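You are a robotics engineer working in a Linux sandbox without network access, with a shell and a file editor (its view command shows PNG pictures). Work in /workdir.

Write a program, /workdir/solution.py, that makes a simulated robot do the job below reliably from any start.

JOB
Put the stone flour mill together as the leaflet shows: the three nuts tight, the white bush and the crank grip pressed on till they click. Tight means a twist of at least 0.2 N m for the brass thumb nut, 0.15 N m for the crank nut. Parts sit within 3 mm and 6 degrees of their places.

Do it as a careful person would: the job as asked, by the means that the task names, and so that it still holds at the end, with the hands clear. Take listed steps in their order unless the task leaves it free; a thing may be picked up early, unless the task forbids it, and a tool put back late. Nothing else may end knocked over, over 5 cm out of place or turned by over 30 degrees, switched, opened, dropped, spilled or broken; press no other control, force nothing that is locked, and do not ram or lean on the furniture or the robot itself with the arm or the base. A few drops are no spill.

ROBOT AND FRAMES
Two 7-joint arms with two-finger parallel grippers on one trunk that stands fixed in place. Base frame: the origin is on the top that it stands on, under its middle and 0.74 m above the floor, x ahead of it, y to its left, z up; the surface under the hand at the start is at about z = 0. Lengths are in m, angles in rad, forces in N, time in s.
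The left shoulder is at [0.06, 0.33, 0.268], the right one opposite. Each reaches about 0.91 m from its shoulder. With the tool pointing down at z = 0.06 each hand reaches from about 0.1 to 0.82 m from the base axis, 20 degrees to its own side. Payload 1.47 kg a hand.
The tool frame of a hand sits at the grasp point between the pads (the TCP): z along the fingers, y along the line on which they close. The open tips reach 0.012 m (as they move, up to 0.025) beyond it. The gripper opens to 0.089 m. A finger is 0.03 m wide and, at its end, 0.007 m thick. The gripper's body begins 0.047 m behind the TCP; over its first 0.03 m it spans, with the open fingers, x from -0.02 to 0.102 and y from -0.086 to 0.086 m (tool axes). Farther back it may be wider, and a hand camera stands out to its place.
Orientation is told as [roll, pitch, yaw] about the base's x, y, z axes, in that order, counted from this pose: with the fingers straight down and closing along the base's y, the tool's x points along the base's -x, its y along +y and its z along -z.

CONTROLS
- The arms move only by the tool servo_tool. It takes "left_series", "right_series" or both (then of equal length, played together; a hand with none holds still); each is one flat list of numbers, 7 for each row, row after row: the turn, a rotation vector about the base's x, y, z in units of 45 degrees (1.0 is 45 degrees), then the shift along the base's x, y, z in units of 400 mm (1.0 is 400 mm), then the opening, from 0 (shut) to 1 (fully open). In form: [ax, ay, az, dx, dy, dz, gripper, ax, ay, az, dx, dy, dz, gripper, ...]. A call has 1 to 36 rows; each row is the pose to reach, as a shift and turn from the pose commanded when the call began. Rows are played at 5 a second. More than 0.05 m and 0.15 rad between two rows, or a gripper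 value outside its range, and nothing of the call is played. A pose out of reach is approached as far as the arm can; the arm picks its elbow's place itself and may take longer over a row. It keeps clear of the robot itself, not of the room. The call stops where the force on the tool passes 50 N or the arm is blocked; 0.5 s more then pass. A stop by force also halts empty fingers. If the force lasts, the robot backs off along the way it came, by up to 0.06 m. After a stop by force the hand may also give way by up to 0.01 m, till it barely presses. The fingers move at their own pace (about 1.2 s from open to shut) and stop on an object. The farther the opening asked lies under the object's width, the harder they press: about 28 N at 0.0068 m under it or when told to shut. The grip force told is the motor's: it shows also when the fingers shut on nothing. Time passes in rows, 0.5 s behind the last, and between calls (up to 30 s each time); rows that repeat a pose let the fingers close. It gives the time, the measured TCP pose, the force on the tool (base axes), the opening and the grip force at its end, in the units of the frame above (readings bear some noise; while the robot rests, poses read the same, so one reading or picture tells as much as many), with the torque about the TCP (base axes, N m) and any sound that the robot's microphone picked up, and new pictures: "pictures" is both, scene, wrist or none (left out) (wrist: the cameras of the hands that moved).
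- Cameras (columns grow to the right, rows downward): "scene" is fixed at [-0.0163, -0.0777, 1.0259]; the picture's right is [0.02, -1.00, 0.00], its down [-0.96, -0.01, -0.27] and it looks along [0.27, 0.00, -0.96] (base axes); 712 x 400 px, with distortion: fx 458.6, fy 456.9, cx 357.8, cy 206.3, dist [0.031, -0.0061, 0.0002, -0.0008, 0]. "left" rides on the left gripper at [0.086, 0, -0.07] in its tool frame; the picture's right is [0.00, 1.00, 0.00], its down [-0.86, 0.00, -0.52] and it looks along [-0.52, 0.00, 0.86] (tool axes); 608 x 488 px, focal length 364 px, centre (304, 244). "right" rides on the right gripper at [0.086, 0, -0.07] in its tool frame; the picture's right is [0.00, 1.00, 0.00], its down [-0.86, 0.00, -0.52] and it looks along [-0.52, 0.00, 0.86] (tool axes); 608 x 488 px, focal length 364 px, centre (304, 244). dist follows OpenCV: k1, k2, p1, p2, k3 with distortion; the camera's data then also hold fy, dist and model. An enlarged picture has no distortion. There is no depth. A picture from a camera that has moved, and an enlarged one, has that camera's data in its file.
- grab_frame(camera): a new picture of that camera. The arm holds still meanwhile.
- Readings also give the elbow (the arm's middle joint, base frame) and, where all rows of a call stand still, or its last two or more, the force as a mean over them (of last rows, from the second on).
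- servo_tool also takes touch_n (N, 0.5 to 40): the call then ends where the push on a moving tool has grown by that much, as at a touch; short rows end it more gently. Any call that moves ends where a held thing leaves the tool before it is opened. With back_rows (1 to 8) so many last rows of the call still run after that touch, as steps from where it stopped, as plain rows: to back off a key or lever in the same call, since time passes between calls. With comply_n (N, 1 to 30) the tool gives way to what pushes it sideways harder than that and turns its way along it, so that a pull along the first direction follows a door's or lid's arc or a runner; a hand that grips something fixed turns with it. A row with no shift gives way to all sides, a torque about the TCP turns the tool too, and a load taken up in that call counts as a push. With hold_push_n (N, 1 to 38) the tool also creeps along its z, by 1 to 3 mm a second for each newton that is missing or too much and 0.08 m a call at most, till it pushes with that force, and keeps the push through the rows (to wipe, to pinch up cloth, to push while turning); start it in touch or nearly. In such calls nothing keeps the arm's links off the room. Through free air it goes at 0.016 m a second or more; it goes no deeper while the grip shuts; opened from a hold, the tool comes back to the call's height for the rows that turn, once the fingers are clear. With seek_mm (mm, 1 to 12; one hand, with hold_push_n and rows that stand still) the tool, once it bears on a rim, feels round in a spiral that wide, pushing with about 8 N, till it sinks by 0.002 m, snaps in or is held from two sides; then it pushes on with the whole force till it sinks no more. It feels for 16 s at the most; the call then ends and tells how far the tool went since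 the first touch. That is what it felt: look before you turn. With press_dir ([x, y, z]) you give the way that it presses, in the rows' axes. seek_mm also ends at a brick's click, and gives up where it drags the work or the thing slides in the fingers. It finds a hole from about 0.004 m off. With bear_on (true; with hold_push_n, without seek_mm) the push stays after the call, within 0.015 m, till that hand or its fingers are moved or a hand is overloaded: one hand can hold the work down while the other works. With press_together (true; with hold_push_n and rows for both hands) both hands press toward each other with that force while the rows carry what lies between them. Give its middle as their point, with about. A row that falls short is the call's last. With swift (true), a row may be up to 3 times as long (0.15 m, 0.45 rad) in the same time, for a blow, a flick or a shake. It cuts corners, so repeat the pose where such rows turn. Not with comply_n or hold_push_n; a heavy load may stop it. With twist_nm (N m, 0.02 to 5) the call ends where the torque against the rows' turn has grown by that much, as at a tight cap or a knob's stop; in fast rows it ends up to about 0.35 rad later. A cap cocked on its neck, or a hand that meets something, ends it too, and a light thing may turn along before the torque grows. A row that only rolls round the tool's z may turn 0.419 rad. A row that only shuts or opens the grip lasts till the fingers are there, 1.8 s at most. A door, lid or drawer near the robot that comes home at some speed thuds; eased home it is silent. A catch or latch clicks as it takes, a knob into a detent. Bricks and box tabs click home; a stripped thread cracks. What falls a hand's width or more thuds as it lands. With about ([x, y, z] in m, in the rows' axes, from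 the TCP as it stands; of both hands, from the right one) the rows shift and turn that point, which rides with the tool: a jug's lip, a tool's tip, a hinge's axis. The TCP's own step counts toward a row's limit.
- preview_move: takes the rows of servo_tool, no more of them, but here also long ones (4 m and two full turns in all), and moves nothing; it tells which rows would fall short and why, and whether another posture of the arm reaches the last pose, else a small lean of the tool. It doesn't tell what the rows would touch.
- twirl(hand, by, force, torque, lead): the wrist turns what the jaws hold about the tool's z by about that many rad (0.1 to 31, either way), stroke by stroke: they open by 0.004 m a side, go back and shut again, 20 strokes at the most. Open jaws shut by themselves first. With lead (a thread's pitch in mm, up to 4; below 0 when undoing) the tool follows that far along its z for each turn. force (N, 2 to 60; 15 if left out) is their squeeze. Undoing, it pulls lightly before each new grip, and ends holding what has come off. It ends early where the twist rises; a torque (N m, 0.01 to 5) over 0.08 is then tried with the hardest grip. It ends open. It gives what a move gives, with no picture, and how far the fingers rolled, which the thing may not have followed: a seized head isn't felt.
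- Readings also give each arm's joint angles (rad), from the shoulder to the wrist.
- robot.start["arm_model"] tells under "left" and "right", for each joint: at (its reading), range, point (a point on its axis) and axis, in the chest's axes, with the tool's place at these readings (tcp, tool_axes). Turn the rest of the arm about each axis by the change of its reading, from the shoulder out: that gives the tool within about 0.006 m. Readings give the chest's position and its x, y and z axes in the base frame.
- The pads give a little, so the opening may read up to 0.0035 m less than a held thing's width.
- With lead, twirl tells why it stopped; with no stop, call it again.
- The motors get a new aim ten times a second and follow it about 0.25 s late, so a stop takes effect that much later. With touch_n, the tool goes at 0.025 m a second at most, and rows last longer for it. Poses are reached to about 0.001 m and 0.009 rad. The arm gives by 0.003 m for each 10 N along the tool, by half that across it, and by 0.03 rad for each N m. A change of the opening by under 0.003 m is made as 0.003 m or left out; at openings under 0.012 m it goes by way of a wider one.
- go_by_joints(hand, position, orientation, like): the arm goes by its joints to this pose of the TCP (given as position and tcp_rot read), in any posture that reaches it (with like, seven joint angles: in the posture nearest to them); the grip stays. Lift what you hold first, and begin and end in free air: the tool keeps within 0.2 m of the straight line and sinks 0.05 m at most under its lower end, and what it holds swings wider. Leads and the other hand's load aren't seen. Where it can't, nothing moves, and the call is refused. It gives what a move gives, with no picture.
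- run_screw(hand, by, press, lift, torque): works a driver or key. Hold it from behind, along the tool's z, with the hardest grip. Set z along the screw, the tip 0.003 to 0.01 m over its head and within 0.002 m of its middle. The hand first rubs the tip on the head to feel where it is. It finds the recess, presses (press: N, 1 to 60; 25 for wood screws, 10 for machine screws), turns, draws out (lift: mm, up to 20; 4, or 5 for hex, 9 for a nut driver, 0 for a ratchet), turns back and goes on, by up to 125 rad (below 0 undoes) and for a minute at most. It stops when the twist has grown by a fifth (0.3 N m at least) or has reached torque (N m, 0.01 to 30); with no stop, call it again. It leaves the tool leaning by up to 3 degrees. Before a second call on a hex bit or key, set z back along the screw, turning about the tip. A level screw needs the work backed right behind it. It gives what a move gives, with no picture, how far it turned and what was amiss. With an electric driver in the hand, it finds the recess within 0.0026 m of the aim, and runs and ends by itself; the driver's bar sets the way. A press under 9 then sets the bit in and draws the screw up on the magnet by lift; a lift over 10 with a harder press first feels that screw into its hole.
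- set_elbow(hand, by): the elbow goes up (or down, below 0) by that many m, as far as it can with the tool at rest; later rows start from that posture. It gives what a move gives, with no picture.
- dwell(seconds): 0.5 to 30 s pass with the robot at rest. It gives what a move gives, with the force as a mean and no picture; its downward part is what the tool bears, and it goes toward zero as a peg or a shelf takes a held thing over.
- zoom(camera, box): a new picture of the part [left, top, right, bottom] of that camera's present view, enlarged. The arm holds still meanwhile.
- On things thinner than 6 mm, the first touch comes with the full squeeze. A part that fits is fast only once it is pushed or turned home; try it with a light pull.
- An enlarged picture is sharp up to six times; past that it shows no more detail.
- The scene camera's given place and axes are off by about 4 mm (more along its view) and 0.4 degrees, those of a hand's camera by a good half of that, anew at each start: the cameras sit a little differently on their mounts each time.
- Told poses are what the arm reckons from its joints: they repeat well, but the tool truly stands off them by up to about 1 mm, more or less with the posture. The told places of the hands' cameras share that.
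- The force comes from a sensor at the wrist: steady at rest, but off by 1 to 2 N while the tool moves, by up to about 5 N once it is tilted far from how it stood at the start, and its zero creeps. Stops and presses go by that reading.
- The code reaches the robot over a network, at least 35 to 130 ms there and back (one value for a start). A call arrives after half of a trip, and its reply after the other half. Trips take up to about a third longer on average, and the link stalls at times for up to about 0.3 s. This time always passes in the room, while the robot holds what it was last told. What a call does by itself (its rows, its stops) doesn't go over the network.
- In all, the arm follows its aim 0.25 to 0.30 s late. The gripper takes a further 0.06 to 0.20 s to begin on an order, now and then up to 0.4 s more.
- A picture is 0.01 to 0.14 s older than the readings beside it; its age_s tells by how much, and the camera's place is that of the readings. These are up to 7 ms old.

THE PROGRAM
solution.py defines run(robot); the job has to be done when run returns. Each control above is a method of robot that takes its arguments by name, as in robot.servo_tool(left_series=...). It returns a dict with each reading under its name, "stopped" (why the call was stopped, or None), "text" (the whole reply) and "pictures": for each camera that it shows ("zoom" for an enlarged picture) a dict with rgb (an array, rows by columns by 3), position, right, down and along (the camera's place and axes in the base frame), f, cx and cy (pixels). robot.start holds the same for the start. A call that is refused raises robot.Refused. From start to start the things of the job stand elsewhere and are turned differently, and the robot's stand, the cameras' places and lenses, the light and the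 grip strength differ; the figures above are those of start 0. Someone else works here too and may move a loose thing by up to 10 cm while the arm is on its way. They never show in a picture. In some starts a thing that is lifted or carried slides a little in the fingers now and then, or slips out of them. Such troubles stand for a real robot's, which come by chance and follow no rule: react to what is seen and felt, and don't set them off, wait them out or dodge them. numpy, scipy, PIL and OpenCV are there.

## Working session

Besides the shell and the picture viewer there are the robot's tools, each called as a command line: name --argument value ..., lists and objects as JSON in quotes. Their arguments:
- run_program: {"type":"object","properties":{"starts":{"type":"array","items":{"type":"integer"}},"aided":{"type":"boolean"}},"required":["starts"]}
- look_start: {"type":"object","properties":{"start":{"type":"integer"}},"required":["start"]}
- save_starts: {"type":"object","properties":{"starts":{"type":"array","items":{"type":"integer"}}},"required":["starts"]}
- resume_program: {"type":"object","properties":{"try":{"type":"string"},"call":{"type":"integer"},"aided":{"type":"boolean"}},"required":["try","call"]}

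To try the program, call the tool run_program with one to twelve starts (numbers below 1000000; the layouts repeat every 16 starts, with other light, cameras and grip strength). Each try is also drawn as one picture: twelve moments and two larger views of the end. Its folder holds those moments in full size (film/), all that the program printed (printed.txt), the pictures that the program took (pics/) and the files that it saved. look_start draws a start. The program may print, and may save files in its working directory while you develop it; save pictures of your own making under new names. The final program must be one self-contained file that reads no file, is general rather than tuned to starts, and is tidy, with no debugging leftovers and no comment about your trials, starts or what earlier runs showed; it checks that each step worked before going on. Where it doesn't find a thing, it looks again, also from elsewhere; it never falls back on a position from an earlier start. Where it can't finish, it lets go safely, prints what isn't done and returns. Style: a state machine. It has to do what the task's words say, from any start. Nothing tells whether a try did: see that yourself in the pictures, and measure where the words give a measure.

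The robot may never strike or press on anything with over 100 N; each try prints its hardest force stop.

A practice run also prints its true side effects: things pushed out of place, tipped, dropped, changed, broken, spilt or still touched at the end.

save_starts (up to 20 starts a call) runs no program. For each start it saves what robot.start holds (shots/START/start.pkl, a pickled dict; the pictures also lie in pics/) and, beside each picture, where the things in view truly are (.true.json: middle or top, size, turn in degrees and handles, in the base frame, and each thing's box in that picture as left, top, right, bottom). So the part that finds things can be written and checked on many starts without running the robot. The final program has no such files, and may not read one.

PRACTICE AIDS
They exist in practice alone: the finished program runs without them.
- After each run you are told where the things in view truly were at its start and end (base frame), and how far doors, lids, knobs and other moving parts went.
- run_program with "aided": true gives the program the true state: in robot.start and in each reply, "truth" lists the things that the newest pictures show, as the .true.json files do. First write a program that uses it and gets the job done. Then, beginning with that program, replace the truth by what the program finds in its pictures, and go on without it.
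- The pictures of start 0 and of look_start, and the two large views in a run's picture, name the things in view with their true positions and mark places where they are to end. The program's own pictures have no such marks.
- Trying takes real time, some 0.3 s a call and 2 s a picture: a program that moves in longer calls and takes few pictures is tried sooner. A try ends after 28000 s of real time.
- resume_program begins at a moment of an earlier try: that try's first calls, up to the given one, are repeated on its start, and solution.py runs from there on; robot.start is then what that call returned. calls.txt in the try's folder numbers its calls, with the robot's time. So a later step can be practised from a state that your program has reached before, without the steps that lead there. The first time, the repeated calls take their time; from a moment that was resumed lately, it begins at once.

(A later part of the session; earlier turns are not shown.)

```bash
cd /workdir/work; wc -l src/*.py; cat src/a_geometry.py src/b_vision.py
```

```text
   276 src/a_geometry.py
   205 src/b_vision.py
   184 src/c_parts.py
   283 src/d_arm.py
   283 src/e_room.py
   274 src/f_find.py
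   366 src/g_plan.py
   639 src/h_job.py
     4 src/z_run.py
  2514 total
"""Assembles the stone flour mill as its leaflet shows.

The hand cameras survey the table, a wire model of each part is fitted to close
pictures before it is picked and again before it is fitted, and every fit is felt
and looked at before the state machine goes on to the leaflet's next step.
"""
import collections
import enum
import functools
import itertools
import math
from dataclasses import dataclass, field

import cv2
import numpy as np
from scipy.optimize import least_squares, linear_sum_assignment
from scipy.spatial.transform import Rotation

cv2.setNumThreads(1)
MM = 0.001
TURN = 2 * math.pi
UP = np.array([0.0, 0.0, 1.0])


# ---------------------------------------------------------------- geometry

def wrap(angle, period=TURN):
    """The angle brought into one period around zero."""
    return (angle + period / 2) % period - period / 2


def turned(vector):
    return Rotation.from_rotvec(vector).as_matrix()


def turn_of(matrix):
    return Rotation.from_matrix(matrix).as_rotvec()


def about_z(angle):
    c, s = math.cos(angle), math.sin(angle)
    return np.array([[c, -s, 0.0], [s, c, 0.0], [0.0, 0.0, 1.0]])


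def unit(vectors):
    return vectors / np.maximum(np.linalg.norm(vectors, axis=-1, keepdims=True), 1e-12)


def cross(a, b):
    return np.array([a[1] * b[2] - a[2] * b[1], a[2] * b[0] - a[0] * b[2], a[0] * b[1] - a[1] * b[0]])


def angle_about(axis, a, b):
    """The turn about an axis that takes one direction across it to another."""
    return math.atan2(cross(a, b) @ axis, a @ b)


def apart(a, b):
    """The distance between two points as seen from above."""
    return math.hypot(a[0] - b[0], a[1] - b[1])


class Pose:
    """A rigid placement; `a @ b` chains two, and calling one maps points."""

    def __init__(self, p=(0.0, 0.0, 0.0), R=None):
        self.p = np.array(p, float)
        self.R = np.eye(3) if R is None else np.array(R, float)

    def __matmul__(self, other):
        return Pose(self(other.p), self.R @ other.R)

    def __call__(self, points):
        return np.asarray(points) @ self.R.T + self.p

    @property
    def inverse(self):
        return Pose(-self.R.T @ self.p, self.R.T)

    @property
    def yaw(self):
        """The heading, taken from the y axis."""
        return math.atan2(-self.R[0, 1], self.R[1, 1])

    @property
    def lean(self):
        """The angle between the z axis and straight up."""
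        return math.acos(np.clip(self.R[2, 2], -1, 1))

    def shifted(self, by):
        return Pose(self.p + by, self.R)

    def raised(self, by):
        return Pose(self.p + by * UP, self.R)

    def advanced(self, by):
        return Pose(self.p + by * self.R[:, 2], self.R)

    def angle_to(self, other):
        return math.acos(min(max((np.sum(self.R * other.R) - 1) / 2, -1), 1))

    def spun(self, angle, around=None):
        """Turned about the vertical through a point (its own origin if none is given)."""
        around = self.p if around is None else around
        return Pose(around + about_z(angle) @ (self.p - around), about_z(angle) @ self.R)


def flat(x, y, z=0.0, yaw=0.0):
    return Pose((x, y, z), about_z(yaw))


def drawn_out(pose, by):
    return pose.shifted(-by * pose.R[:, 1])


# ---------------------------------------------------------------- solids (sizes in mm)

def arc(radius, start=0.0, end=360.0, at=(0.0, 0.0), count=None):
    count = count or max(3, round(abs(end - start) / 7.5) + 1)
    angles = np.radians(np.linspace(start, end, count))
    return np.column_stack([at[0] + radius * np.cos(angles), at[1] + radius * np.sin(angles)])


def hexagon(across_flats):
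    return arc(across_flats / math.sqrt(3), 30, 390, count=7)


def rectangle(x0, x1, y0, y1, corner=0.0):
    if not corner:
        return np.array([(x1, y1), (x0, y1), (x0, y0), (x1, y0)], float)
    centres = [(x1 - corner, y1 - corner), (x0 + corner, y1 - corner),
               (x0 + corner, y0 + corner), (x1 - corner, y0 + corner)]
    return np.vstack([arc(corner, 90 * i, 90 * i + 90, c, 5) for i, c in enumerate(centres)])


def along(points, step, closed=True):
    """Evenly spaced points and directions on a polyline."""
    points = np.vstack([points, points[:1]]) if closed else np.asarray(points)
    legs = np.diff(points, axis=0)
    ends = np.concatenate([[0.0], np.cumsum(np.linalg.norm(legs, axis=1))])
    count = max(1, round(ends[-1] / step))
    marks = (np.arange(count) + 0.5) * ends[-1] / count
    leg = np.clip(np.searchsorted(ends, marks) - 1, 0, len(legs) - 1)
    ways = unit(legs[leg])
    return points[leg] + ways * (marks - ends[leg])[:, None], ways


def level(loop, z):
    return np.column_stack([loop, np.full(len(loop), z)])


class Stencil:
    """Tells which points of a plane lie well within an outline that may have holes."""
    CELL = 0.15 * MM

    def __init__(self, loops):
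        self.low = loops[0].min(0) - 3 * self.CELL
        size = np.ceil((loops[0].max(0) - self.low) / self.CELL).astype(int) + 4
        image = np.zeros(size[::-1], np.uint8)
        for i, loop in enumerate(loops):
            corners = np.round(((loop - self.low) / self.CELL - 0.5) * 16).astype(np.int32)
            cv2.fillPoly(image, [corners], int(i == 0), shift=4)
        self.image = cv2.erode(image, np.ones((3, 3), np.uint8)).astype(bool)

    def holds(self, a, b):
        rows, columns = self.image.shape
        i = np.clip((b - self.low[1]) / self.CELL, 0, rows - 1).astype(np.int32)
        j = np.clip((a - self.low[0]) / self.CELL, 0, columns - 1).astype(np.int32)
        return self.image[i, j]


class Lathe:
    """A solid of revolution: a closed profile of (radius, height), anticlockwise."""

    def __init__(self, profile, at=(0.0, 0.0)):
        self.profile = np.array(profile, float) * MM
        self.at = np.array([at[0], at[1], 0.0]) * MM
        section = self.profile.copy()
        section[section[:, 0] == 0, 0] = -MM
        self.stencil = Stencil([section])
        radius = self.profile[:, 0].max()
        self.low = self.at + (-radius, -radius, self.profile[:, 1].min())
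        self.high = self.at + (radius, radius, self.profile[:, 1].max())

    def holds(self, points):
        q = points - self.at
        return self.stencil.holds(np.hypot(q[..., 0], q[..., 1]), q[..., 2])

    def edges(self, eye, step):
        eye = eye - self.at
        bearing, distance = math.atan2(eye[1], eye[0]), math.hypot(eye[0], eye[1])
        for (r0, z0), (r1, z1) in zip(self.profile, np.roll(self.profile, -1, axis=0)):
            if r0 > 0:
                angles = np.linspace(0, TURN, max(12, round(TURN * r0 / step)), endpoint=False)
                c, s = np.cos(angles), np.sin(angles)
                yield self.at + level(np.column_stack([c, s]) * r0, z0), level(np.column_stack([-s, c]), 0.0)
            if r0 > 0 and z1 - z0 > 2 * MM:
                grazing = (r0 + (r1 - r0) / (z1 - z0) * (eye[2] - z0)) / max(distance, 1e-9)
                for side in (-1, 1) if abs(grazing) < 1 else ():
                    angle = bearing + side * math.acos(grazing)
                    c, s = math.cos(angle), math.sin(angle)
                    yield along(self.at + [(r0 * c, r0 * s, z0), (r1 * c, r1 * s, z1)], step, False)


class Prism:
    """An outline with holes, drawn out between two heights."""

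    def __init__(self, loops, z0, z1):
        self.loops = [np.array(loop, float) * MM for loop in loops]
        self.stencil = Stencil(self.loops)
        self.low = np.append(self.loops[0].min(0), z0 * MM)
        self.high = np.append(self.loops[0].max(0), z1 * MM)

    def holds(self, points):
        between = (points[..., 2] > self.low[2] + 0.1 * MM) & (points[..., 2] < self.high[2] - 0.1 * MM)
        return between & self.stencil.holds(points[..., 0], points[..., 1])

    def edges(self, eye, step):
        for loop in self.loops:
            yield along(level(loop, self.low[2]), step)
            yield along(level(loop, self.high[2]), step)
            if len(loop) <= 7:
                for x, y in loop[:6]:
                    yield along(np.array([(x, y, self.low[2]), (x, y, self.high[2])]), step, False)


class Wire:
    """A line on a surface, with no body of its own."""

    def __init__(self, points, closed=True):
        self.points, self.closed = np.array(points, float) * MM, closed
        self.low, self.high = self.points.min(0), self.points.max(0)

    def holds(self, points):
        return np.zeros(points.shape[:-1], bool)

    def edges(self, eye, step):
        yield along(self.points, step, self.closed)


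class Box:
    """A plain body that hides and obstructs, but has no edges to fit."""

    def __init__(self, x0, x1, y0, y1, z0, z1):
        self.low, self.high = np.sort(np.array([(x0, y0, z0), (x1, y1, z1)], float) * MM, axis=0)

    def holds(self, points):
        return np.ones(points.shape[:-1], bool)


def block(x0, x1, y0, y1, z0, z1):
    return Prism([rectangle(x0, x1, y0, y1)], z0, z1)


def tube(inner, outer, z0, z1, bevel=0.0, at=(0.0, 0.0)):
    """A tube or rod whose top is bevelled on the outside."""
    top = [(outer, z1 - bevel), (outer - bevel, z1)] if bevel else [(outer, z1)]
    return Lathe([(inner, z0), (outer, z0), *top, (inner, z1)], at)


def hidden(points, eye, bodies):
    """Which points are out of an eye's sight behind bodies, each a (solids, pose) pair."""
    out = np.zeros(len(points), bool)
    for solids, pose in bodies:
        local = pose.inverse(points)
        ways = unit(pose.inverse(eye) - local)
        slope = 1 / np.where(np.abs(ways) < 1e-9, 1e-9, ways)
        for solid in solids:
            a, b = (solid.low - local) * slope, (solid.high - local) * slope
            enter, leave = np.maximum(np.minimum(a, b).max(1), 0.3 * MM), np.maximum(a, b).min(1)
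            i = np.flatnonzero((leave > enter) & ~out)
            if len(i):
                share = np.linspace(0, 1, 40) ** 1.4
                depth = enter[i, None] + (leave - enter)[i, None] * share
                out[i] = solid.holds(local[i, None] + depth[..., None] * ways[i, None]).any(1)
    return out


# ---------------------------------------------------------------- fitting models to pictures

class View:
    """A picture with its camera, and the bodies that ride in front of that camera."""

    def __init__(self, picture, pose, bodies=()):
        self.pose = pose
        self.rgb = np.ascontiguousarray(picture["rgb"], np.uint8)
        self.f = float(picture["f"])
        self.centre = np.array([picture["cx"], picture["cy"]], float) - 0.5
        self.size = np.array(self.rgb.shape[1::-1])
        self.bodies = list(bodies)

    def project(self, points):
        q = (np.asarray(points) - self.pose.p) @ self.pose.R
        return q[..., :2] * (self.f / np.maximum(q[..., 2:], 1e-3)) + self.centre

    def rays(self, pixels):
        q = (np.asarray(pixels, float) - self.centre) / self.f
        return np.concatenate([q, np.ones_like(q[..., :1])], -1) @ self.pose.R.T

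    def on_level(self, pixels, z):
        rays = self.rays(pixels)
        return self.pose.p + rays * ((z - self.pose.p[2]) / np.minimum(rays[..., 2:], -1e-6))

    def shows(self, pixels, margin=3):
        return np.all((pixels >= margin) & (pixels < self.size - 1 - margin), axis=-1)

    def cut(self, points, margin):
        """The part of the picture round some points."""
        pixels, pad = self.project(points), margin / abs(self.grain(np.mean(points, axis=0)))
        low = np.clip(pixels.min(0) - pad, 0, self.size - 16).astype(int)
        high = np.clip(pixels.max(0) + pad, low + 16, self.size).astype(int)
        cx, cy = self.centre + 0.5 - low
        return View({"rgb": self.rgb[low[1]:high[1], low[0]:high[0]], "f": self.f, "cx": cx, "cy": cy},
                    self.pose, self.bodies)

    def grain(self, point):
        """The width of a pixel at a point."""
        return float((point - self.pose.p) @ self.pose.R[:, 2]) / self.f


def sampled(image, pixels):
    grid = np.asarray(pixels, np.float32)
    values = cv2.remap(image, grid.reshape(len(grid), -1, 2), None, cv2.INTER_LINEAR,
                       borderMode=cv2.BORDER_REPLICATE)
    return values.reshape(grid.shape[:-1] + image.shape[2:])


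class Edges:
    """How sharply a picture changes across any line, with soft shading taken out."""

    def __init__(self, rgb, blur):
        tone = np.log(rgb.astype(np.float32) + 40)
        band = cv2.GaussianBlur(tone, (0, 0), blur) - cv2.GaussianBlur(tone, (0, 0), 3 * blur)
        self.gx, self.gy = (cv2.Sobel(band, -1, *d, scale=blur / 8) for d in ((1, 0), (0, 1)))
        noise = float(np.median(np.linalg.norm(self.gx[::4, ::4], axis=-1)))
        self.faint = max(3.5 * noise, 0.008)

    def across(self, pixels, normals):
        change = sampled(self.gx, pixels) * normals[..., :1] + sampled(self.gy, pixels) * normals[..., 1:]
        return np.linalg.norm(change, axis=-1) / self.faint

    def fan(self, count):
        """The clearness (0 to 1) of edges at every pixel, for so many directions of the normal."""
        xx, yy, xy = (np.einsum("ijk,ijk->ij", a, b) / self.faint ** 2
                      for a, b in ((self.gx, self.gx), (self.gy, self.gy), (self.gx, self.gy)))
        layers = []
        for angle in np.arange(count) * math.pi / count:
            c, s = math.cos(angle), math.sin(angle)
            across = c * c * xx + s * s * yy + 2 * c * s * xy
            strength = np.sqrt(np.maximum(2 * across - xx - yy, 0))
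            layers.append(strength / (strength + 2.0))
        return np.array(layers, np.float32)


@dataclass
class Freedom:
    """How far a pose may be off: shifts and turns along three axes, to search and to trust.
    The turns are about the model's middle unless a pivot is given."""
    search: tuple
    spread: tuple
    turns: tuple = ((0.0, 0.0, 0.0),)
    axes: np.ndarray = field(default_factory=lambda: np.eye(3))
    pivot: np.ndarray = None


@dataclass
class Fit:
    pose: Pose
    share: float
    count: int

    @property
    def seen(self):
        return self.share > 0.33 and self.count >= 25

    @property
    def evidence(self):
        """How many more of the model's edge points were found than were not."""
        return self.count * (2 * self.share - 1)


def contour(solids, pose, view, step, bodies=()):
    """The model's edge points in sight: their places, pixels and normals in the picture."""
    pieces = [piece for solid in solids for piece in solid.edges(pose.inverse(view.pose.p), step)]
    points = pose(np.vstack([piece[0] for piece in pieces]))
    ways = np.vstack([piece[1] for piece in pieces]) @ pose.R.T
    pixels = view.project(points)
    runs = view.project(points + 0.1 * MM * ways) - pixels
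    keep = view.shows(pixels) & (np.linalg.norm(runs, axis=1) > 0.02 * MM / view.grain(pose.p))
    keep[keep] = ~hidden(points[keep], view.pose.p, [(solids, pose), *bodies, *view.bodies])
    return points[keep], pixels[keep], unit(runs[keep])[:, ::-1] * (1, -1)


def flow(view, points, directions):
    """How the pixels of points move per metre along directions."""
    still = view.project(points)
    return np.stack([(view.project(points + 1e-5 * d) - still) / 1e-5 for d in directions], axis=-1)


def extent(solids):
    low, high = np.min([s.low for s in solids], 0), np.max([s.high for s in solids], 0)
    return (low + high) / 2, float(np.linalg.norm(high - low)) / 2


def search_pose(solids, pose, view, freedom, bodies, cell):
    """The pose, out of a grid of shifts and the given turns, that the picture's edges bear out best."""
    middle, radius = extent(solids)
    pivot = middle if freedom.pivot is None else freedom.pivot
    shrink = min(1.0, view.grain(pose(middle)) / (0.7 * cell))
    size = np.maximum(np.round(view.size * shrink).astype(int), 8)
    fan = Edges(cv2.resize(view.rgb, tuple(size), interpolation=cv2.INTER_AREA), 1.0).fan(8)
    ranges = [np.arange(-round(r / cell), round(r / cell) + 1) * cell for r in freedom.search]
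    shifts = np.stack(np.meshgrid(*ranges), -1).reshape(-1, 3)
    best = (-1.0, pose)
    for turn in freedom.turns:
        R = turned(freedom.axes @ turn) @ pose.R
        trial = Pose(pose(pivot) - R @ pivot, R)
        points, pixels, normals = contour(solids, trial, view, max(radius / 14, MM), bodies)
        if len(points) < 12:
            continue
        layer = np.round(np.arctan2(normals[:, 1], normals[:, 0]) * 8 / math.pi).astype(int) % 8
        moves = flow(view, points, freedom.axes.T)
        for chunk in np.array_split(shifts, len(shifts) // 800 + 1):
            at = ((pixels[..., None] + moves @ chunk.T + 0.5) * (size / view.size)[:, None]).astype(np.int32)
            rows, columns = np.clip(at[:, 1], 0, size[1] - 1), np.clip(at[:, 0], 0, size[0] - 1)
            scores = fan[layer[:, None], rows, columns].mean(0)
            if scores.max() > best[0]:
                best = (scores.max(), trial.shifted(freedom.axes @ chunk[scores.argmax()]))
    return best[1]


def nearest_edges(edges, pixels, normals, reach):
    """For each point, the offset (pixels) to the likeliest edge across it, and that edge's clearness."""
    offsets = np.arange(-math.ceil(reach) - 1, math.ceil(reach) + 1.1, 0.5)
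    strength = edges.across(pixels[:, None] + offsets[:, None] * normals[:, None], normals[:, None])
    before, here, after = strength[:, :-2], strength[:, 1:-1], strength[:, 2:]
    peaks = (here >= before) & (here > after)
    worth = peaks * here / (here + 2.0) * np.exp(-(offsets[1:-1] / reach) ** 2)
    i, j = np.arange(len(pixels)), worth.argmax(1)
    bend = np.minimum(before[i, j] - 2 * here[i, j] + after[i, j], -1e-6)
    fine = np.clip(0.5 * (before[i, j] - after[i, j]) / bend, -0.5, 0.5)
    return offsets[j + 1] + 0.5 * fine, peaks[i, j] * here[i, j] ** 2 / (here[i, j] ** 2 + 1)


def fit_model(solids, pose, views, freedom, bodies=()):
    """Fits a model's edges to pictures, from a guess that may be off by the given freedom."""
    middle, radius = extent(solids)
    pivot = middle if freedom.pivot is None else freedom.pivot
    if any(freedom.search) or len(freedom.turns) > 1:
        pose = search_pose(solids, pose, views[0], freedom, bodies, max(0.5 * MM, views[0].grain(pose.p)))
    guess = pose
    spread = np.maximum(np.array(freedom.spread, float), 1e-7)
    maps = [Edges(view.rgb, float(np.clip(0.1 * MM / view.grain(pose(middle)), 0.8, 1.4))) for view in views]
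    share, count = 0.0, 0
    for reach in (0.8 * MM, 0.6 * MM, 0.4 * MM, 0.3 * MM, 0.25 * MM, 0.25 * MM):
        rows, misses, weights, hits = [], [], [], []
        for view, edges in zip(views, maps):
            points, pixels, normals = contour(solids, pose, view, max(radius / 35, 0.4 * MM), bodies)
            if len(points) < 12:
                continue
            grain = view.grain(pose(middle))
            span = max(reach / grain, 1.5)
            offsets, clearness = nearest_edges(edges, pixels, normals, span)
            levers = points - pose(pivot)
            motions = [*freedom.axes.T, *(np.cross(axis, levers) for axis in freedom.axes.T)]
            rows.append(np.einsum("nk,nkj->nj", normals, flow(view, points, motions)))
            misses.append(offsets)
            scatter = max(0.5, 0.04 * MM / grain) * math.sqrt(max(len(points) / 40, 1))
            weights.append(clearness / (1 + (2.5 * offsets / span) ** 2) / scatter ** 2)
            hits.append((clearness > 0.5) & (np.abs(offsets) < 0.7 * span))
        if not rows:
            return Fit(guess, 0.0, 0)
        J, miss, weight, hit = map(np.concatenate, (rows, misses, weights, hits))
        off = np.concatenate([pose(pivot) - guess(pivot), turn_of(pose.R @ guess.R.T)])
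        off = (off.reshape(2, 3) @ freedom.axes).ravel()
        step = np.linalg.solve(J.T @ (J * weight[:, None]) + np.diag(spread ** -2),
                               J.T @ (weight * miss) - off / spread ** 2)
        R = turned(freedom.axes @ step[3:]) @ pose.R
        pose = Pose(pose(pivot) + freedom.axes @ step[:3] - R @ pivot, R)
        share, count = float(hit.mean()), len(hit)
    return Fit(pose, share, count)
```

```bash
cd /workdir/work; cat src/c_parts.py src/d_arm.py
```

```text
# ---------------------------------------------------------------- the kit (sizes in mm)

SIXTH = TURN / 6
THREAD = 1 * MM
THROW = (72, 0)
ALL_ROUND = tuple(range(0, 360, 15))


class Hold:
    """Where the jaws can take an upright part: its width there, the place of their tips, their headings."""

    def __init__(self, width, tips, at=(0, 0), headings=ALL_ROUND):
        self.width, self.spot, self.headings = width * MM, np.array([*at, tips]) * MM, np.radians(headings)
        self.opening = self.width + min(16 * MM, 2 * self.width + 8 * MM)


class Kind:
    """A sort of part: its shape upright on its foot, its colour against the table's (lightness, red and blue on a
    log scale, and how much they vary), its holds (the first is the one for fitting it), the turn after which
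    it looks the same (none if it is round), and the other angles at which it can lie on the table."""

    def __init__(self, name, solids, colour, holds, period=0.0, leans=()):
        self.name, self.solids, self.holds, self.period = name, solids, holds, period
        self.leans = np.radians([0, *leans])
        self.colour, gloss = np.array(colour[:3]), colour[3]
        self.shades = np.array([0.2 * gloss, *(0.025 + 0.1 * gloss * np.abs(self.colour[1:]))])
        self.low = np.min([solid.low for solid in solids], axis=0)
        self.high = np.max([solid.high for solid in solids], axis=0)
        self.middle, self.height = (self.low + self.high) / 2, self.high[2]
        self.corners = np.array(list(itertools.product(*zip(self.low, self.high))))


def ring(outer, height, bevel, inner, lead_in):
    return Lathe([(inner, 0), (outer, 0), (outer, height - bevel), (outer - bevel, height),
                  (inner + lead_in, height), (inner, height - lead_in)])


def knob(radius, height):
    return Lathe([(0, 0), (7, 0), (7, 5), (radius, 5), (radius, height - 0.9), (radius - 0.9, height), (0, height)])


def base_solids():
    return [Prism([rectangle(-72, 72, -45, 45, 8)], 0, 46), Prism([rectangle(-71, 71, -44, 44, 7)], 46, 47),
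            tube(0, 26.1, 47, 51, 1.2), tube(0, 3.9, 51, 81.5, 1.2),
            *(tube(0, 2.95, 47, 119.3, 1.0, (x, 0)) for x in (-54, 54)),
            Wire([(-29.8, -45.02, 7.7), (29.8, -45.02, 7.7), (29.8, -45.02, 39), (-29.8, -45.02, 39)])]


def drawer_solids():
    """The origin lies where the front plate meets the box."""
    return [Prism([rectangle(-28.6, 28.6, 0, 77.6), rectangle(-25.1, 25.1, 0.01, 73.8)], 0, 27.3),
            block(-25.1, 25.1, 0, 73.8, 0, 3.2), block(-33.6, 33.6, -5.8, 0, 0, 32.6),
            Prism([rectangle(-5.9, 5.9, -27.5, -5.8, 2)], 6, 25.3)]


def runner_solids():
    return [Lathe([(10.5, 0), (23.7, 0), (23.7, 19), (22.7, 20), (10.5, 20)]),
            Prism([arc(10.45), hexagon(12.3)], 10, 20), tube(4.2, 10.45, 0, 10),
            *(Wire(level(arc(2.9, at=at), 20)) for at in arc(14.4, 0, 300, count=6))]


def bridge_solids():
    half = np.vstack([[(38, -10.9), (65.2, -12.5), (65.2, 12.5), (38, 10.9)], arc(29.8, 21.5, 158.5, count=24)])
    return [Prism([np.vstack([half, -half]), arc(16.5), arc(3.8, at=(54, 0)), arc(3.8, at=(-54, 0))], 0, 7.5)]


def crank_solids():
    outline = np.vstack([arc(11.9, 34.3, 325.7, count=40), arc(9, -132, 132, THROW, 34)])
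    return [Prism([outline, hexagon(10.5)], 0, 7.7), tube(0, 3, 7.7, 25.3, 0.9, THROW)]


def shaft_solids():
    return [Prism([hexagon(11.5)], 1, 10), tube(0, 7, 10, 93.1), Prism([hexagon(10)], 93.1, 99.2),
            Prism([hexagon(8.4)], 100.5, 100.7), tube(0, 3, 100.7, 114.7, 1.0)]


def hopper_solids():
    return [Lathe([(12.5, 0), (15.5, 0), (15.5, 5), (18, 5), (29.6, 36), (29.6, 56), (27.6, 56), (26.6, 55),
                   (26.6, 36), (12.5, 5)])]


def lid_solids():
    return [Lathe([(9.4, 0), (26, 0), (26, 6), (29.7, 6), (29.7, 13.1), (28.9, 13.9), (10.3, 13.9), (9.4, 13)])]


def plug(bore, stem, step, flange, height):
    return Lathe([(bore, 0), (stem, 0), (stem, step), (flange, step), (flange, height - 0.85),
                  (flange - 0.85, height), (bore, height)])


def grip_solids():
    return [Lathe([(3.2, 0), (8.9, 0), (10.85, 1.9), (10.85, 19.2), (12.3, 28), (10.8, 35), (6.1, 37.5), (0, 37.5),
                   (0, 20), (3.2, 20)])]


ACROSS, LENGTHWISE, SLANTING = (0, 180), (90, 270), (-35, 35, 145, 215)
GREEN, WOOD, BLACK, STEEL = (-0.4, -0.1, 0.01, 1), (-0.05, 0.19, -0.2, 1.3), (-0.7, 0, 0.01, 1.3), (-0.1, 0, 0, 1.6)
BASE = Kind("base", base_solids(), GREEN, [Hold(7.8, 65)], TURN)
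CORK = Kind("cork pad", [ring(23.7, 8, 0.5, 4.25, 1)], (-0.24, 0.31, -0.32, 1), [Hold(47.2, 1.5)])
DRAWER = Kind("drawer", drawer_solids(), WOOD,
              [Hold(57.8, 6, (0, 22), LENGTHWISE), Hold(3.9, 10, (0, 75.7), ACROSS),
               *(Hold(3.7, 10, (x, 26), LENGTHWISE) for x in (-26.9, 26.9))], TURN, leans=(180,))
DRAWER_KNOB = Hold(12, 7, (0, -24), LENGTHWISE)
SPRING = Kind("spring", [tube(4.9, 6.6, 1.3, 14.8)], STEEL, [Hold(14, 3)], leans=(90,))
BED = Kind("bed stone", [ring(23.7, 16, 0.9, 7.9, 1)], (-0.35, 0.01, 0, 1), [Hold(48, 3)], leans=(90,))
RUNNER = Kind("runner stone", runner_solids(), (0.12, 0.11, -0.14, 1), [Hold(48, 4)], SIXTH, leans=(90, 180))
PILLAR = Kind("pillar", [ring(8.75, 53, 0.5, 3.5, 0.7)], BLACK, [Hold(18, 30)], leans=(90,))
CASING = Kind("casing", [ring(29.7, 53, 0.7, 26.7, 0.7)], (-0.35, 0, 0, 1.3), [Hold(59.6, 30)], leans=(90,))
BRIDGE = Kind("bridge", bridge_solids(), GREEN, [Hold(59, 1.3, headings=ACROSS), Hold(59, 1.3, headings=SLANTING)],
              TURN / 2)
NUT = Kind("brass nut", [knob(12.35, 17)], (-0.1, 0.38, -0.55, 3), [Hold(25.4, 6)], leans=(43, 90, 180))
HOPPER = Kind("hopper", hopper_solids(), (-1.0, 0.52, -0.44, 2), [Hold(59.8, 37)], leans=(69.5, 180))
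SHAFT = Kind("shaft", shaft_solids(), STEEL, [Hold(14, 80)], SIXTH, leans=(90,))
LID = Kind("lid", lid_solids(), WOOD, [Hold(59, 7)], leans=(180,))
BUSH = Kind("bush", [plug(7.3, 9, 7.5, 13.25, 15.9)], (0.32, 0.02, -0.01, 1), [Hold(26.8, 9)], leans=(60.5, 90, 180))
CRANK = Kind("crank", crank_solids(), GREEN,
             [Hold(13.8, 1.3, (29, 0), ACROSS), Hold(24, 1.3, headings=SLANTING), Hold(6, 11, THROW)], TURN, leans=(-168,))
PIN = Kind("crank's pin", CRANK.solids[1:], STEEL, [])
WASHER = Kind("washer", [ring(10.7, 4.8, 0.4, 3.45, 0.6)], (0.2, 0.01, 0.01, 2), [Hold(21.6, 0.9)])
CRANK_NUT = Kind("crank nut", [knob(13.3, 17.2)], BLACK, [Hold(27.2, 6)], leans=(38.5, 90, 180))
GRIP = Kind("crank grip", grip_solids(), WOOD, [Hold(24.6, 20)], leans=(87.2,))
HOLDER = Kind("shaft in its holder", [Prism([rectangle(-24, 24, -24, 24, 2), rectangle(-8, 8, -8, 8)], 0, 31.5),
                                      tube(0, 7, 31.5, 98), tube(0, 3, 98, 119.7)], WOOD, [], TURN / 4)


class State(enum.Enum):
    SURVEY = "look over the table and find the parts"
    CHOOSE = "work out what is to be done next"
    LOCATE = "look at a part from close by"
    SEARCH = "give up the place where a part was thought to be"
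    GRASP = "pick it up"
    SET_DOWN = "put it on a free spot of the table"
    DRAG = "drag the base toward a place where it can be worked on"
    ALIGN = "bring it over the mill and measure both"
    INSERT = "lower it to its seat"
    SLIDE = "start the drawer into its opening"
    CHECK = "let go and see that it sits"
    SHUT = "shut the drawer"
    TIGHTEN = "turn a nut tight"
    PRESS = "press the bush home"
    SQUEEZE = "squeeze the grip home"
    FINISH = "set the crank as the leaflet shows it"
    RECOVER = "get clear after trouble"
    LEAVE = "take the hands away and report"


class Step:
    """One part's fitting. Its seat lies in the frame of the part it ends on (the height in that of the base);
    it meets the part it slips over at the entry height, is set with so much push (N),
    and may stand proud of its seat until it is made fast."""

    def __init__(self, kind, at, entry, onto=BASE, over=None, push=12.0, fasten=None, proud=0.0, twist=0.0):
        self.kind, self.at, self.entry, self.proud = kind, np.array(at) * MM, entry * MM, proud * MM
        self.onto, self.over, self.push, self.fasten, self.twist = onto, over or onto, push, fasten, twist
        self.period = SIXTH if kind is CRANK else kind.period


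LEAFLET = [
    Step(CORK, (0, 0, 51), 81.5),
    Step(DRAWER, (0, -45, 9.2), 9.2, push=9, fasten=State.SHUT, proud=44),
    Step(SPRING, (0, 0, 59), 81.5),
    Step(BED, (0, 0, 59), 78),
    Step(RUNNER, (0, 0, 75.5), 81.5),
    Step(PILLAR, (54, 0, 47), 119),
    Step(PILLAR, (-54, 0, 47), 119),
    Step(CASING, (0, 0, 47), 95.5),
    Step(BRIDGE, (0, 0, 100), 119),
    Step(NUT, (54, 0, 107.5), 119, fasten=State.TIGHTEN, proud=6.5, twist=0.2),
    Step(NUT, (-54, 0, 107.5), 119, fasten=State.TIGHTEN, proud=6.5, twist=0.2),
    Step(HOPPER, (0, 0, 102.3), 107.5, BRIDGE),
    Step(SHAFT, (0, 0, 83.4), 95.5, RUNNER),
    Step(LID, (0, 0, 152.3), 158.3, HOPPER),
    Step(BUSH, (0, 0, 158.3), 176.5, LID, SHAFT, fasten=State.PRESS, proud=1.2),
    Step(CRANK, (0, 0, 175.8), 183, SHAFT, push=5),
    Step(WASHER, (0, 0, 183.7), 198, LID, push=7),
    Step(CRANK_NUT, (0, 0, 188.4), 198, LID, fasten=State.TIGHTEN, proud=6, twist=0.15),
    Step(GRIP, (*THROW, 183.5), 201.1, CRANK, push=2.5, fasten=State.SQUEEZE, proud=2),
]


def step_of(kind):
    return next(step for step in LEAFLET if step.kind is kind)


# ---------------------------------------------------------------- the arms

OPEN = 0.0888
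DOWN = np.diag([-1.0, 1.0, -1.0])
MOUNT = Pose((0.0855, 0.0, -0.0695), turned((0.0, -0.5436, 0.0)) @ about_z(math.pi / 2))
SIDES = ("left", "right")
UPPER_ARM, FOREARM, ELBOW_SET, WRIST, WRIST_OFFSET = 0.2977, 0.3512, 0.2225, 0.247, 0.076
LINK_RADIUS = 0.055


class Trouble(Exception):
    """A step did not go as it should; the state machine decides what comes next."""


def hand_pose(p, yaw, pitch=0.0):
    """A tool pose with the fingers down, pitched about the line on which they close."""
    return Pose(p, about_z(yaw) @ turned((0.0, pitch, 0.0)) @ DOWN)


def tip_length(opening):
    """How far the finger tips reach beyond the TCP."""
    return math.sqrt(0.055 ** 2 - (0.035465 - (OPEN - opening) / 2) ** 2) - 0.030


def line(start, goal, step=0.04, turn=0.13):
    """Rows from one pose straight to another."""
    swing = turn_of(goal.R @ start.R.T)
    count = max(1, math.ceil(np.linalg.norm(goal.p - start.p) / step), math.ceil(np.linalg.norm(swing) / turn))
    return [Pose(start.p + (goal.p - start.p) * share, turned(swing * share) @ start.R)
            for share in np.arange(1, count + 1) / count]


def path(start, legs):
    """Rows along several legs, each a goal with the length of its rows."""
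    rows = []
    for goal, step in legs:
        rows += line(rows[-1] if rows else start, goal, step)
    return rows


def fingers(opening):
    """The two fingers as solids in the tool's frame."""
    half, tip = opening / 2 / MM, tip_length(opening) / MM
    return [Box(-15, 15, side * half, side * (half + thick), tip - high, tip - low)
            for side in (-1, 1) for thick, low, high in ((7.3, 0, 11), (14, 11, 58))]


def hand_body(opening):
    """The rest of the gripper, its camera and the wrist as solids in the tool's frame."""
    half, tip = opening / 2 / MM, tip_length(opening) / MM
    knuckle = min(86, half + 50)
    return [Box(-19, 19, -half - 25, half + 25, -70, tip - 58), Box(-27, 27, -50, 50, -100, -47),
            Box(-19, 19, -knuckle, knuckle, -100, -min(35 + 0.6 * half, 58)), Box(-38, 38, -50, 50, -160, -100),
            Box(27, 103, -17, 17, -100, -62), Box(-56, -35, -25, 25, -118, -78), Box(-46, 46, -46, 46, -300, -160)]


def finger_lines(opening):
    """The straight edges of the fingers that their own camera sees."""
    half, tip = opening / 2 / MM, tip_length(opening) / MM - 1.25
    lines = []
    for s in (-1, 1):
        lines += [[(-10, s * half, tip), (10, s * half, tip)],
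                  [(-14, s * half, tip - 5), (-14, s * half, tip - 32)],
                  [(15, s * (half + 6.95), tip - 5), (15, s * (half + 6.95), tip - 16)]]
    return [Wire(points, closed=False) for points in lines]


def camera_mount(pictures):
    """How a camera sits on its hand, from where its pictures show the open fingers."""
    freedom = Freedom((8 * MM,) * 3, (5 * MM,) * 3 + (0.003,) * 3, pivot=MOUNT.p)
    mounts = [fit_model(finger_lines(OPEN), Pose(), [View(picture, MOUNT)], freedom).pose.inverse for picture in pictures]
    shift = np.median([mount.p for mount in mounts], axis=0)
    return min(mounts, key=lambda mount: np.linalg.norm(mount.p - shift)) @ MOUNT


class Arm:
    """One arm: its latest readings, the pose it was last told, what it holds, and its camera."""

    def __init__(self, robot, side):
        self.robot, self.side = robot, side
        self.sign = 1 if side == "left" else -1
        self.model = {name: np.array(value, float) for name, value in robot.start["arm_model"][side].items()}
        self.chest = np.array(robot.start["chest position"], float)
        self.shoulder = self.chest + self.model["point"][0]
        self.parking = hand_pose(self.shoulder * (1, 1, 0) + (0.02, self.sign * 0.42, 0.35), -self.sign * TURN / 4)
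        self.mount, self.lens, self.grey = MOUNT, robot.start["pictures"][side], None
        self.opening = OPEN
        self.load = self.in_hand = self.retreat = None
        self.clicks = 0
        self.note(robot.start)
        self.aim = self.tool

    def note(self, reply):
        def reading(name):
            return np.array(reply[f"{self.side}_{name}"], float)

        self.tool = Pose(reading("position"), Rotation.from_euler("xyz", reading("tcp_rot")).as_matrix() @ DOWN)
        self.force, self.joints = reading("wrist_force"), reading("joint angles")
        self.width, self.squeeze = float(reading("gripper_width")), float(reading("gripper_force"))
        self.clicks += any(sound in str(reply.get("heard")) for sound in ("snap", "click"))
        self.reply = reply
        if self.load:
            self.load.pose = self.tool @ self.in_hand

    @property
    def spine(self):
        """Points along the arm from its foot to its wrist."""
        return np.vstack([np.linspace(self.shoulder * (1, 1, 0), self.shoulder, 9), self.frames(self.joints)[1]])

    # -- posture

    def posture(self, pose):
        """The joint angles that reach a pose with the elbow straight up, and the spare reach."""
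        hub, z = pose((0.0, 0.0, -WRIST)) - self.shoulder, pose.R[:, 2]
        forearm = unit(hub * (1, 1, 0))
        for _ in range(6):
            offset = unit(forearm - (forearm @ z) * z)
            x, y, up = hub - WRIST_OFFSET * offset
            bearing, out = math.atan2(y, x), math.hypot(x, y)
            span = math.hypot(out, up)
            bend = (UPPER_ARM ** 2 + span ** 2 - FOREARM ** 2) / (2 * UPPER_ARM * span)
            upper = math.atan2(up, out) + math.acos(min(max(bend, -1), 1))
            fore = math.atan2(up - UPPER_ARM * math.sin(upper), out - UPPER_ARM * math.cos(upper)) - ELBOW_SET
            forearm = np.array([math.cos(fore) * math.cos(bearing), math.cos(fore) * math.sin(bearing), math.sin(fore)])
        across = np.array([-math.sin(bearing), math.cos(bearing), 0.0])
        roll = angle_about(forearm, across, cross(forearm, z))
        wind = angle_about(z, offset, pose.R[:, 0])
        joints = np.array([-self.sign * bearing, 1.392 - upper, 0.0, 0.1815 + upper - fore, -self.sign * roll,
                           math.acos(min(max(forearm @ z, -1), 1)), -self.sign * wind])
        return joints, UPPER_ARM + FOREARM - 5 * MM - span

    def frames(self, joints):
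        """The tool's pose at these joint angles, and points along the arm from the shoulder to the wrist."""
        pose, points = Pose(self.chest), []
        for point, R in zip(self.model["point"], turned(self.model["axis"] * (joints - self.model["at"])[:, None])):
            points.append(pose(point))
            pose = pose @ Pose(point - R @ point, R)
        links = np.vstack([np.linspace(points[a], points[b], 6)[1:] for a, b in ((1, 3), (3, 4))])
        return pose @ Pose(self.model["tcp"], self.model["tool_axes"].T), links

    def swing(self, start, goal):
        """What the arm passes through when its joints turn evenly from one posture to another."""
        count = 3 + int(np.abs(goal - start) @ (20, 15, 10, 15, 8, 8, 3))
        return [self.frames(joints) for joints in np.linspace(start, goal, count)]

    def wound(self, pose, angle):
        """A pose with the fingers down, turned till the last joint stands at this angle."""
        return pose.spun(self.sign * (angle - self.posture(pose)[0][6]))

    def within_reach(self, pose):
        inward = unit((self.shoulder - pose.p) * (1, 1, 0))
        for _ in range(60):
            if self.posture(pose)[1] >= 0.008:
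                break
            pose = pose.shifted(0.004 * inward)
        return pose

    # -- motion

    def series(self, rows):
        values, turn = [], np.zeros(3)
        for pose in rows:
            short = turn_of(pose.R @ self.aim.R.T)
            turn = short if np.linalg.norm(short - turn) < math.pi else short - TURN * unit(short)
            values += [*turn / (math.pi / 4), *(pose.p - self.aim.p) / 0.4, min(max(self.opening / OPEN, 0.0), 1.0)]
        return [float(value) for value in values]

    def servo(self, rows, **options):
        self.note(self.robot.servo_tool(**{f"{self.side}_series": self.series(rows)}, pictures="none", **options))

    def arrived(self, goal):
        """Tells whether the tool got to where it was sent, and keeps track of the pose it was told."""
        off, twist, load = self.tool.p - goal.p, turn_of(self.tool.R @ goal.R.T), np.linalg.norm(self.force)
        there = np.linalg.norm(off) < (4 + 0.4 * load) * MM and np.linalg.norm(twist) < 0.04
        there, trust = there and not self.reply["stopped"], 0.15 * (load < 4)
        self.aim = Pose(goal.p + trust * off, turned(trust * twist) @ goal.R) if there else self.tool
        return there

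    def play(self, rows, **options):
        """Plays rows and tells whether all of them were reached."""
        while rows:
            now, rows = rows[:36], rows[36:]
            self.servo(now, **options)
            if not self.arrived(now[-1]):
                return False
        return True

    def move(self, goal, step=0.04, **options):
        return self.play(line(self.aim, goal, step), **options)

    def roll(self, angle, step=0.4, **options):
        """Turns the tool clockwise about its own axis, once the jaws are at their opening."""
        angles = np.linspace(0, angle, 1 + math.ceil(abs(angle) / step))
        return self.play([self.aim @ flat(0, 0, yaw=part) for part in angles], **options)

    def wind_to(self, angle):
        """Rolls till the last joint stands at this angle, counted clockwise."""
        return self.roll(angle + self.sign * self.joints[6])

    def set_opening(self, opening):
        self.opening = opening
        self.play([self.aim])

    def shut_on(self, width):
        """Shuts the jaws, and makes sure that they hold something of this width."""
        self.set_opening(0.0)
        if self.squeeze < 20:
            self.play([self.aim] * 3)
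        if abs(self.width - width) > 2.5 * MM:
            raise Trouble(f"the jaws closed to {self.width / MM:.0f} mm")

    def swing_to(self, goal, joints):
        """Goes by the joints to a pose and posture, or else along the same way in rows."""
        orientation = Rotation.from_matrix(goal.R @ DOWN).as_euler("xyz")
        try:
            self.note(self.robot.go_by_joints(hand=self.side, position=goal.p.tolist(),
                                              orientation=orientation.tolist(), like=joints.tolist()))
        except self.robot.Refused:
            stops = [tool for tool, _ in self.swing(self.joints, joints)[1:-1]] + [goal]
            return self.play(path(self.aim, [(stop, 0.04) for stop in stops]))
        return self.arrived(goal)

    def twirl(self, by, torque):
        """Screws on what lies between the jaws, and tells whether the torque was reached."""
        self.note(self.robot.twirl(hand=self.side, by=by, torque=torque, lead=THREAD / MM))
        self.aim, self.opening = self.tool, self.width
        return "torque" in str(self.reply["stopped"])

    def back_off(self):
        """Opens the jaws a little and goes back to the free pose that the tool came from."""
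        goal, self.retreat, self.opening = self.retreat, None, min(self.width + 0.016, OPEN)
        self.play([self.aim] + line(self.aim, Pose(goal.p, self.aim.R), 0.012))

    def lean(self, force):
        """Presses straight down till something clicks, making up for the arm's give."""
        outward, start = unit((self.aim.p - self.shoulder) * (1, 1, 0)), self.aim
        clicks = self.clicks
        for _ in range(16):
            more = min(force + 2 - self.force[2], 4)
            goal = self.aim.shifted(MM * (0.12 * self.force * (1, 1, 0) - more * (0.45 * UP + 0.2 * outward)))
            self.servo([goal])
            self.aim = self.tool if self.reply["stopped"] else goal
            sunk = start.p[2] - self.tool.p[2]
            if self.clicks > clicks or self.reply["stopped"] or self.force[2] > force or sunk > 6 * MM:
                break
        self.move(start, 4 * MM)

    def haul(self, shift):
        """Drags a heavy thing over the table with part of its weight taken off, and then eases off."""
        start, end = self.aim, self.aim.raised(3 * MM).shifted(shift + 5 * MM * unit(shift))
        self.servo(path(start, [(start.raised(3 * MM), MM), (end, 4 * MM)]))
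        self.aim = self.tool if self.reply["stopped"] else end
        self.move(Pose((*self.tool.p[:2], start.p[2]), start.R), 3 * MM)

    # -- the camera

    def view_of(self, picture, tool=None):
        tool = tool or self.tool
        return View(picture, tool @ self.mount, [(fingers(self.width), tool)])

    def shots(self, pictures):
        """Shots from wide pictures, each with the tool's pose and the robot's links.
        The first ones also tell how the camera sits and how it shows the table."""
        if self.grey is None:
            self.mount = camera_mount([picture for picture, _, _ in pictures])
            self.grey = table_grey([self.view_of(picture) for picture, _, _ in pictures])
        return [Shot(self.view_of(picture, tool), self.grey, links) for picture, tool, links in pictures]

    def picture(self):
        return self.robot.grab_frame(camera=self.side)["pictures"][self.side]

    def close_view(self, points, margin=4 * MM):
        """An enlarged picture that takes in the given points."""
        whole = self.view_of(self.lens)
        size = whole.size.astype(float)
        pixels = np.clip(whole.project(points), 0, size)
        span = np.ptp(pixels, axis=0) + 2 * margin / abs(whole.grain(np.mean(points, axis=0)))
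        half = size / 2 * np.clip((span / size).max(), 1 / 6, 1.0)
        middle = np.clip((pixels.min(0) + pixels.max(0)) / 2, half, size - half)
        box = [int(round(value)) for value in (*(middle - half), *(middle + half))]
        return self.view_of(self.robot.zoom(camera=self.side, box=box)["pictures"]["zoom"])
```

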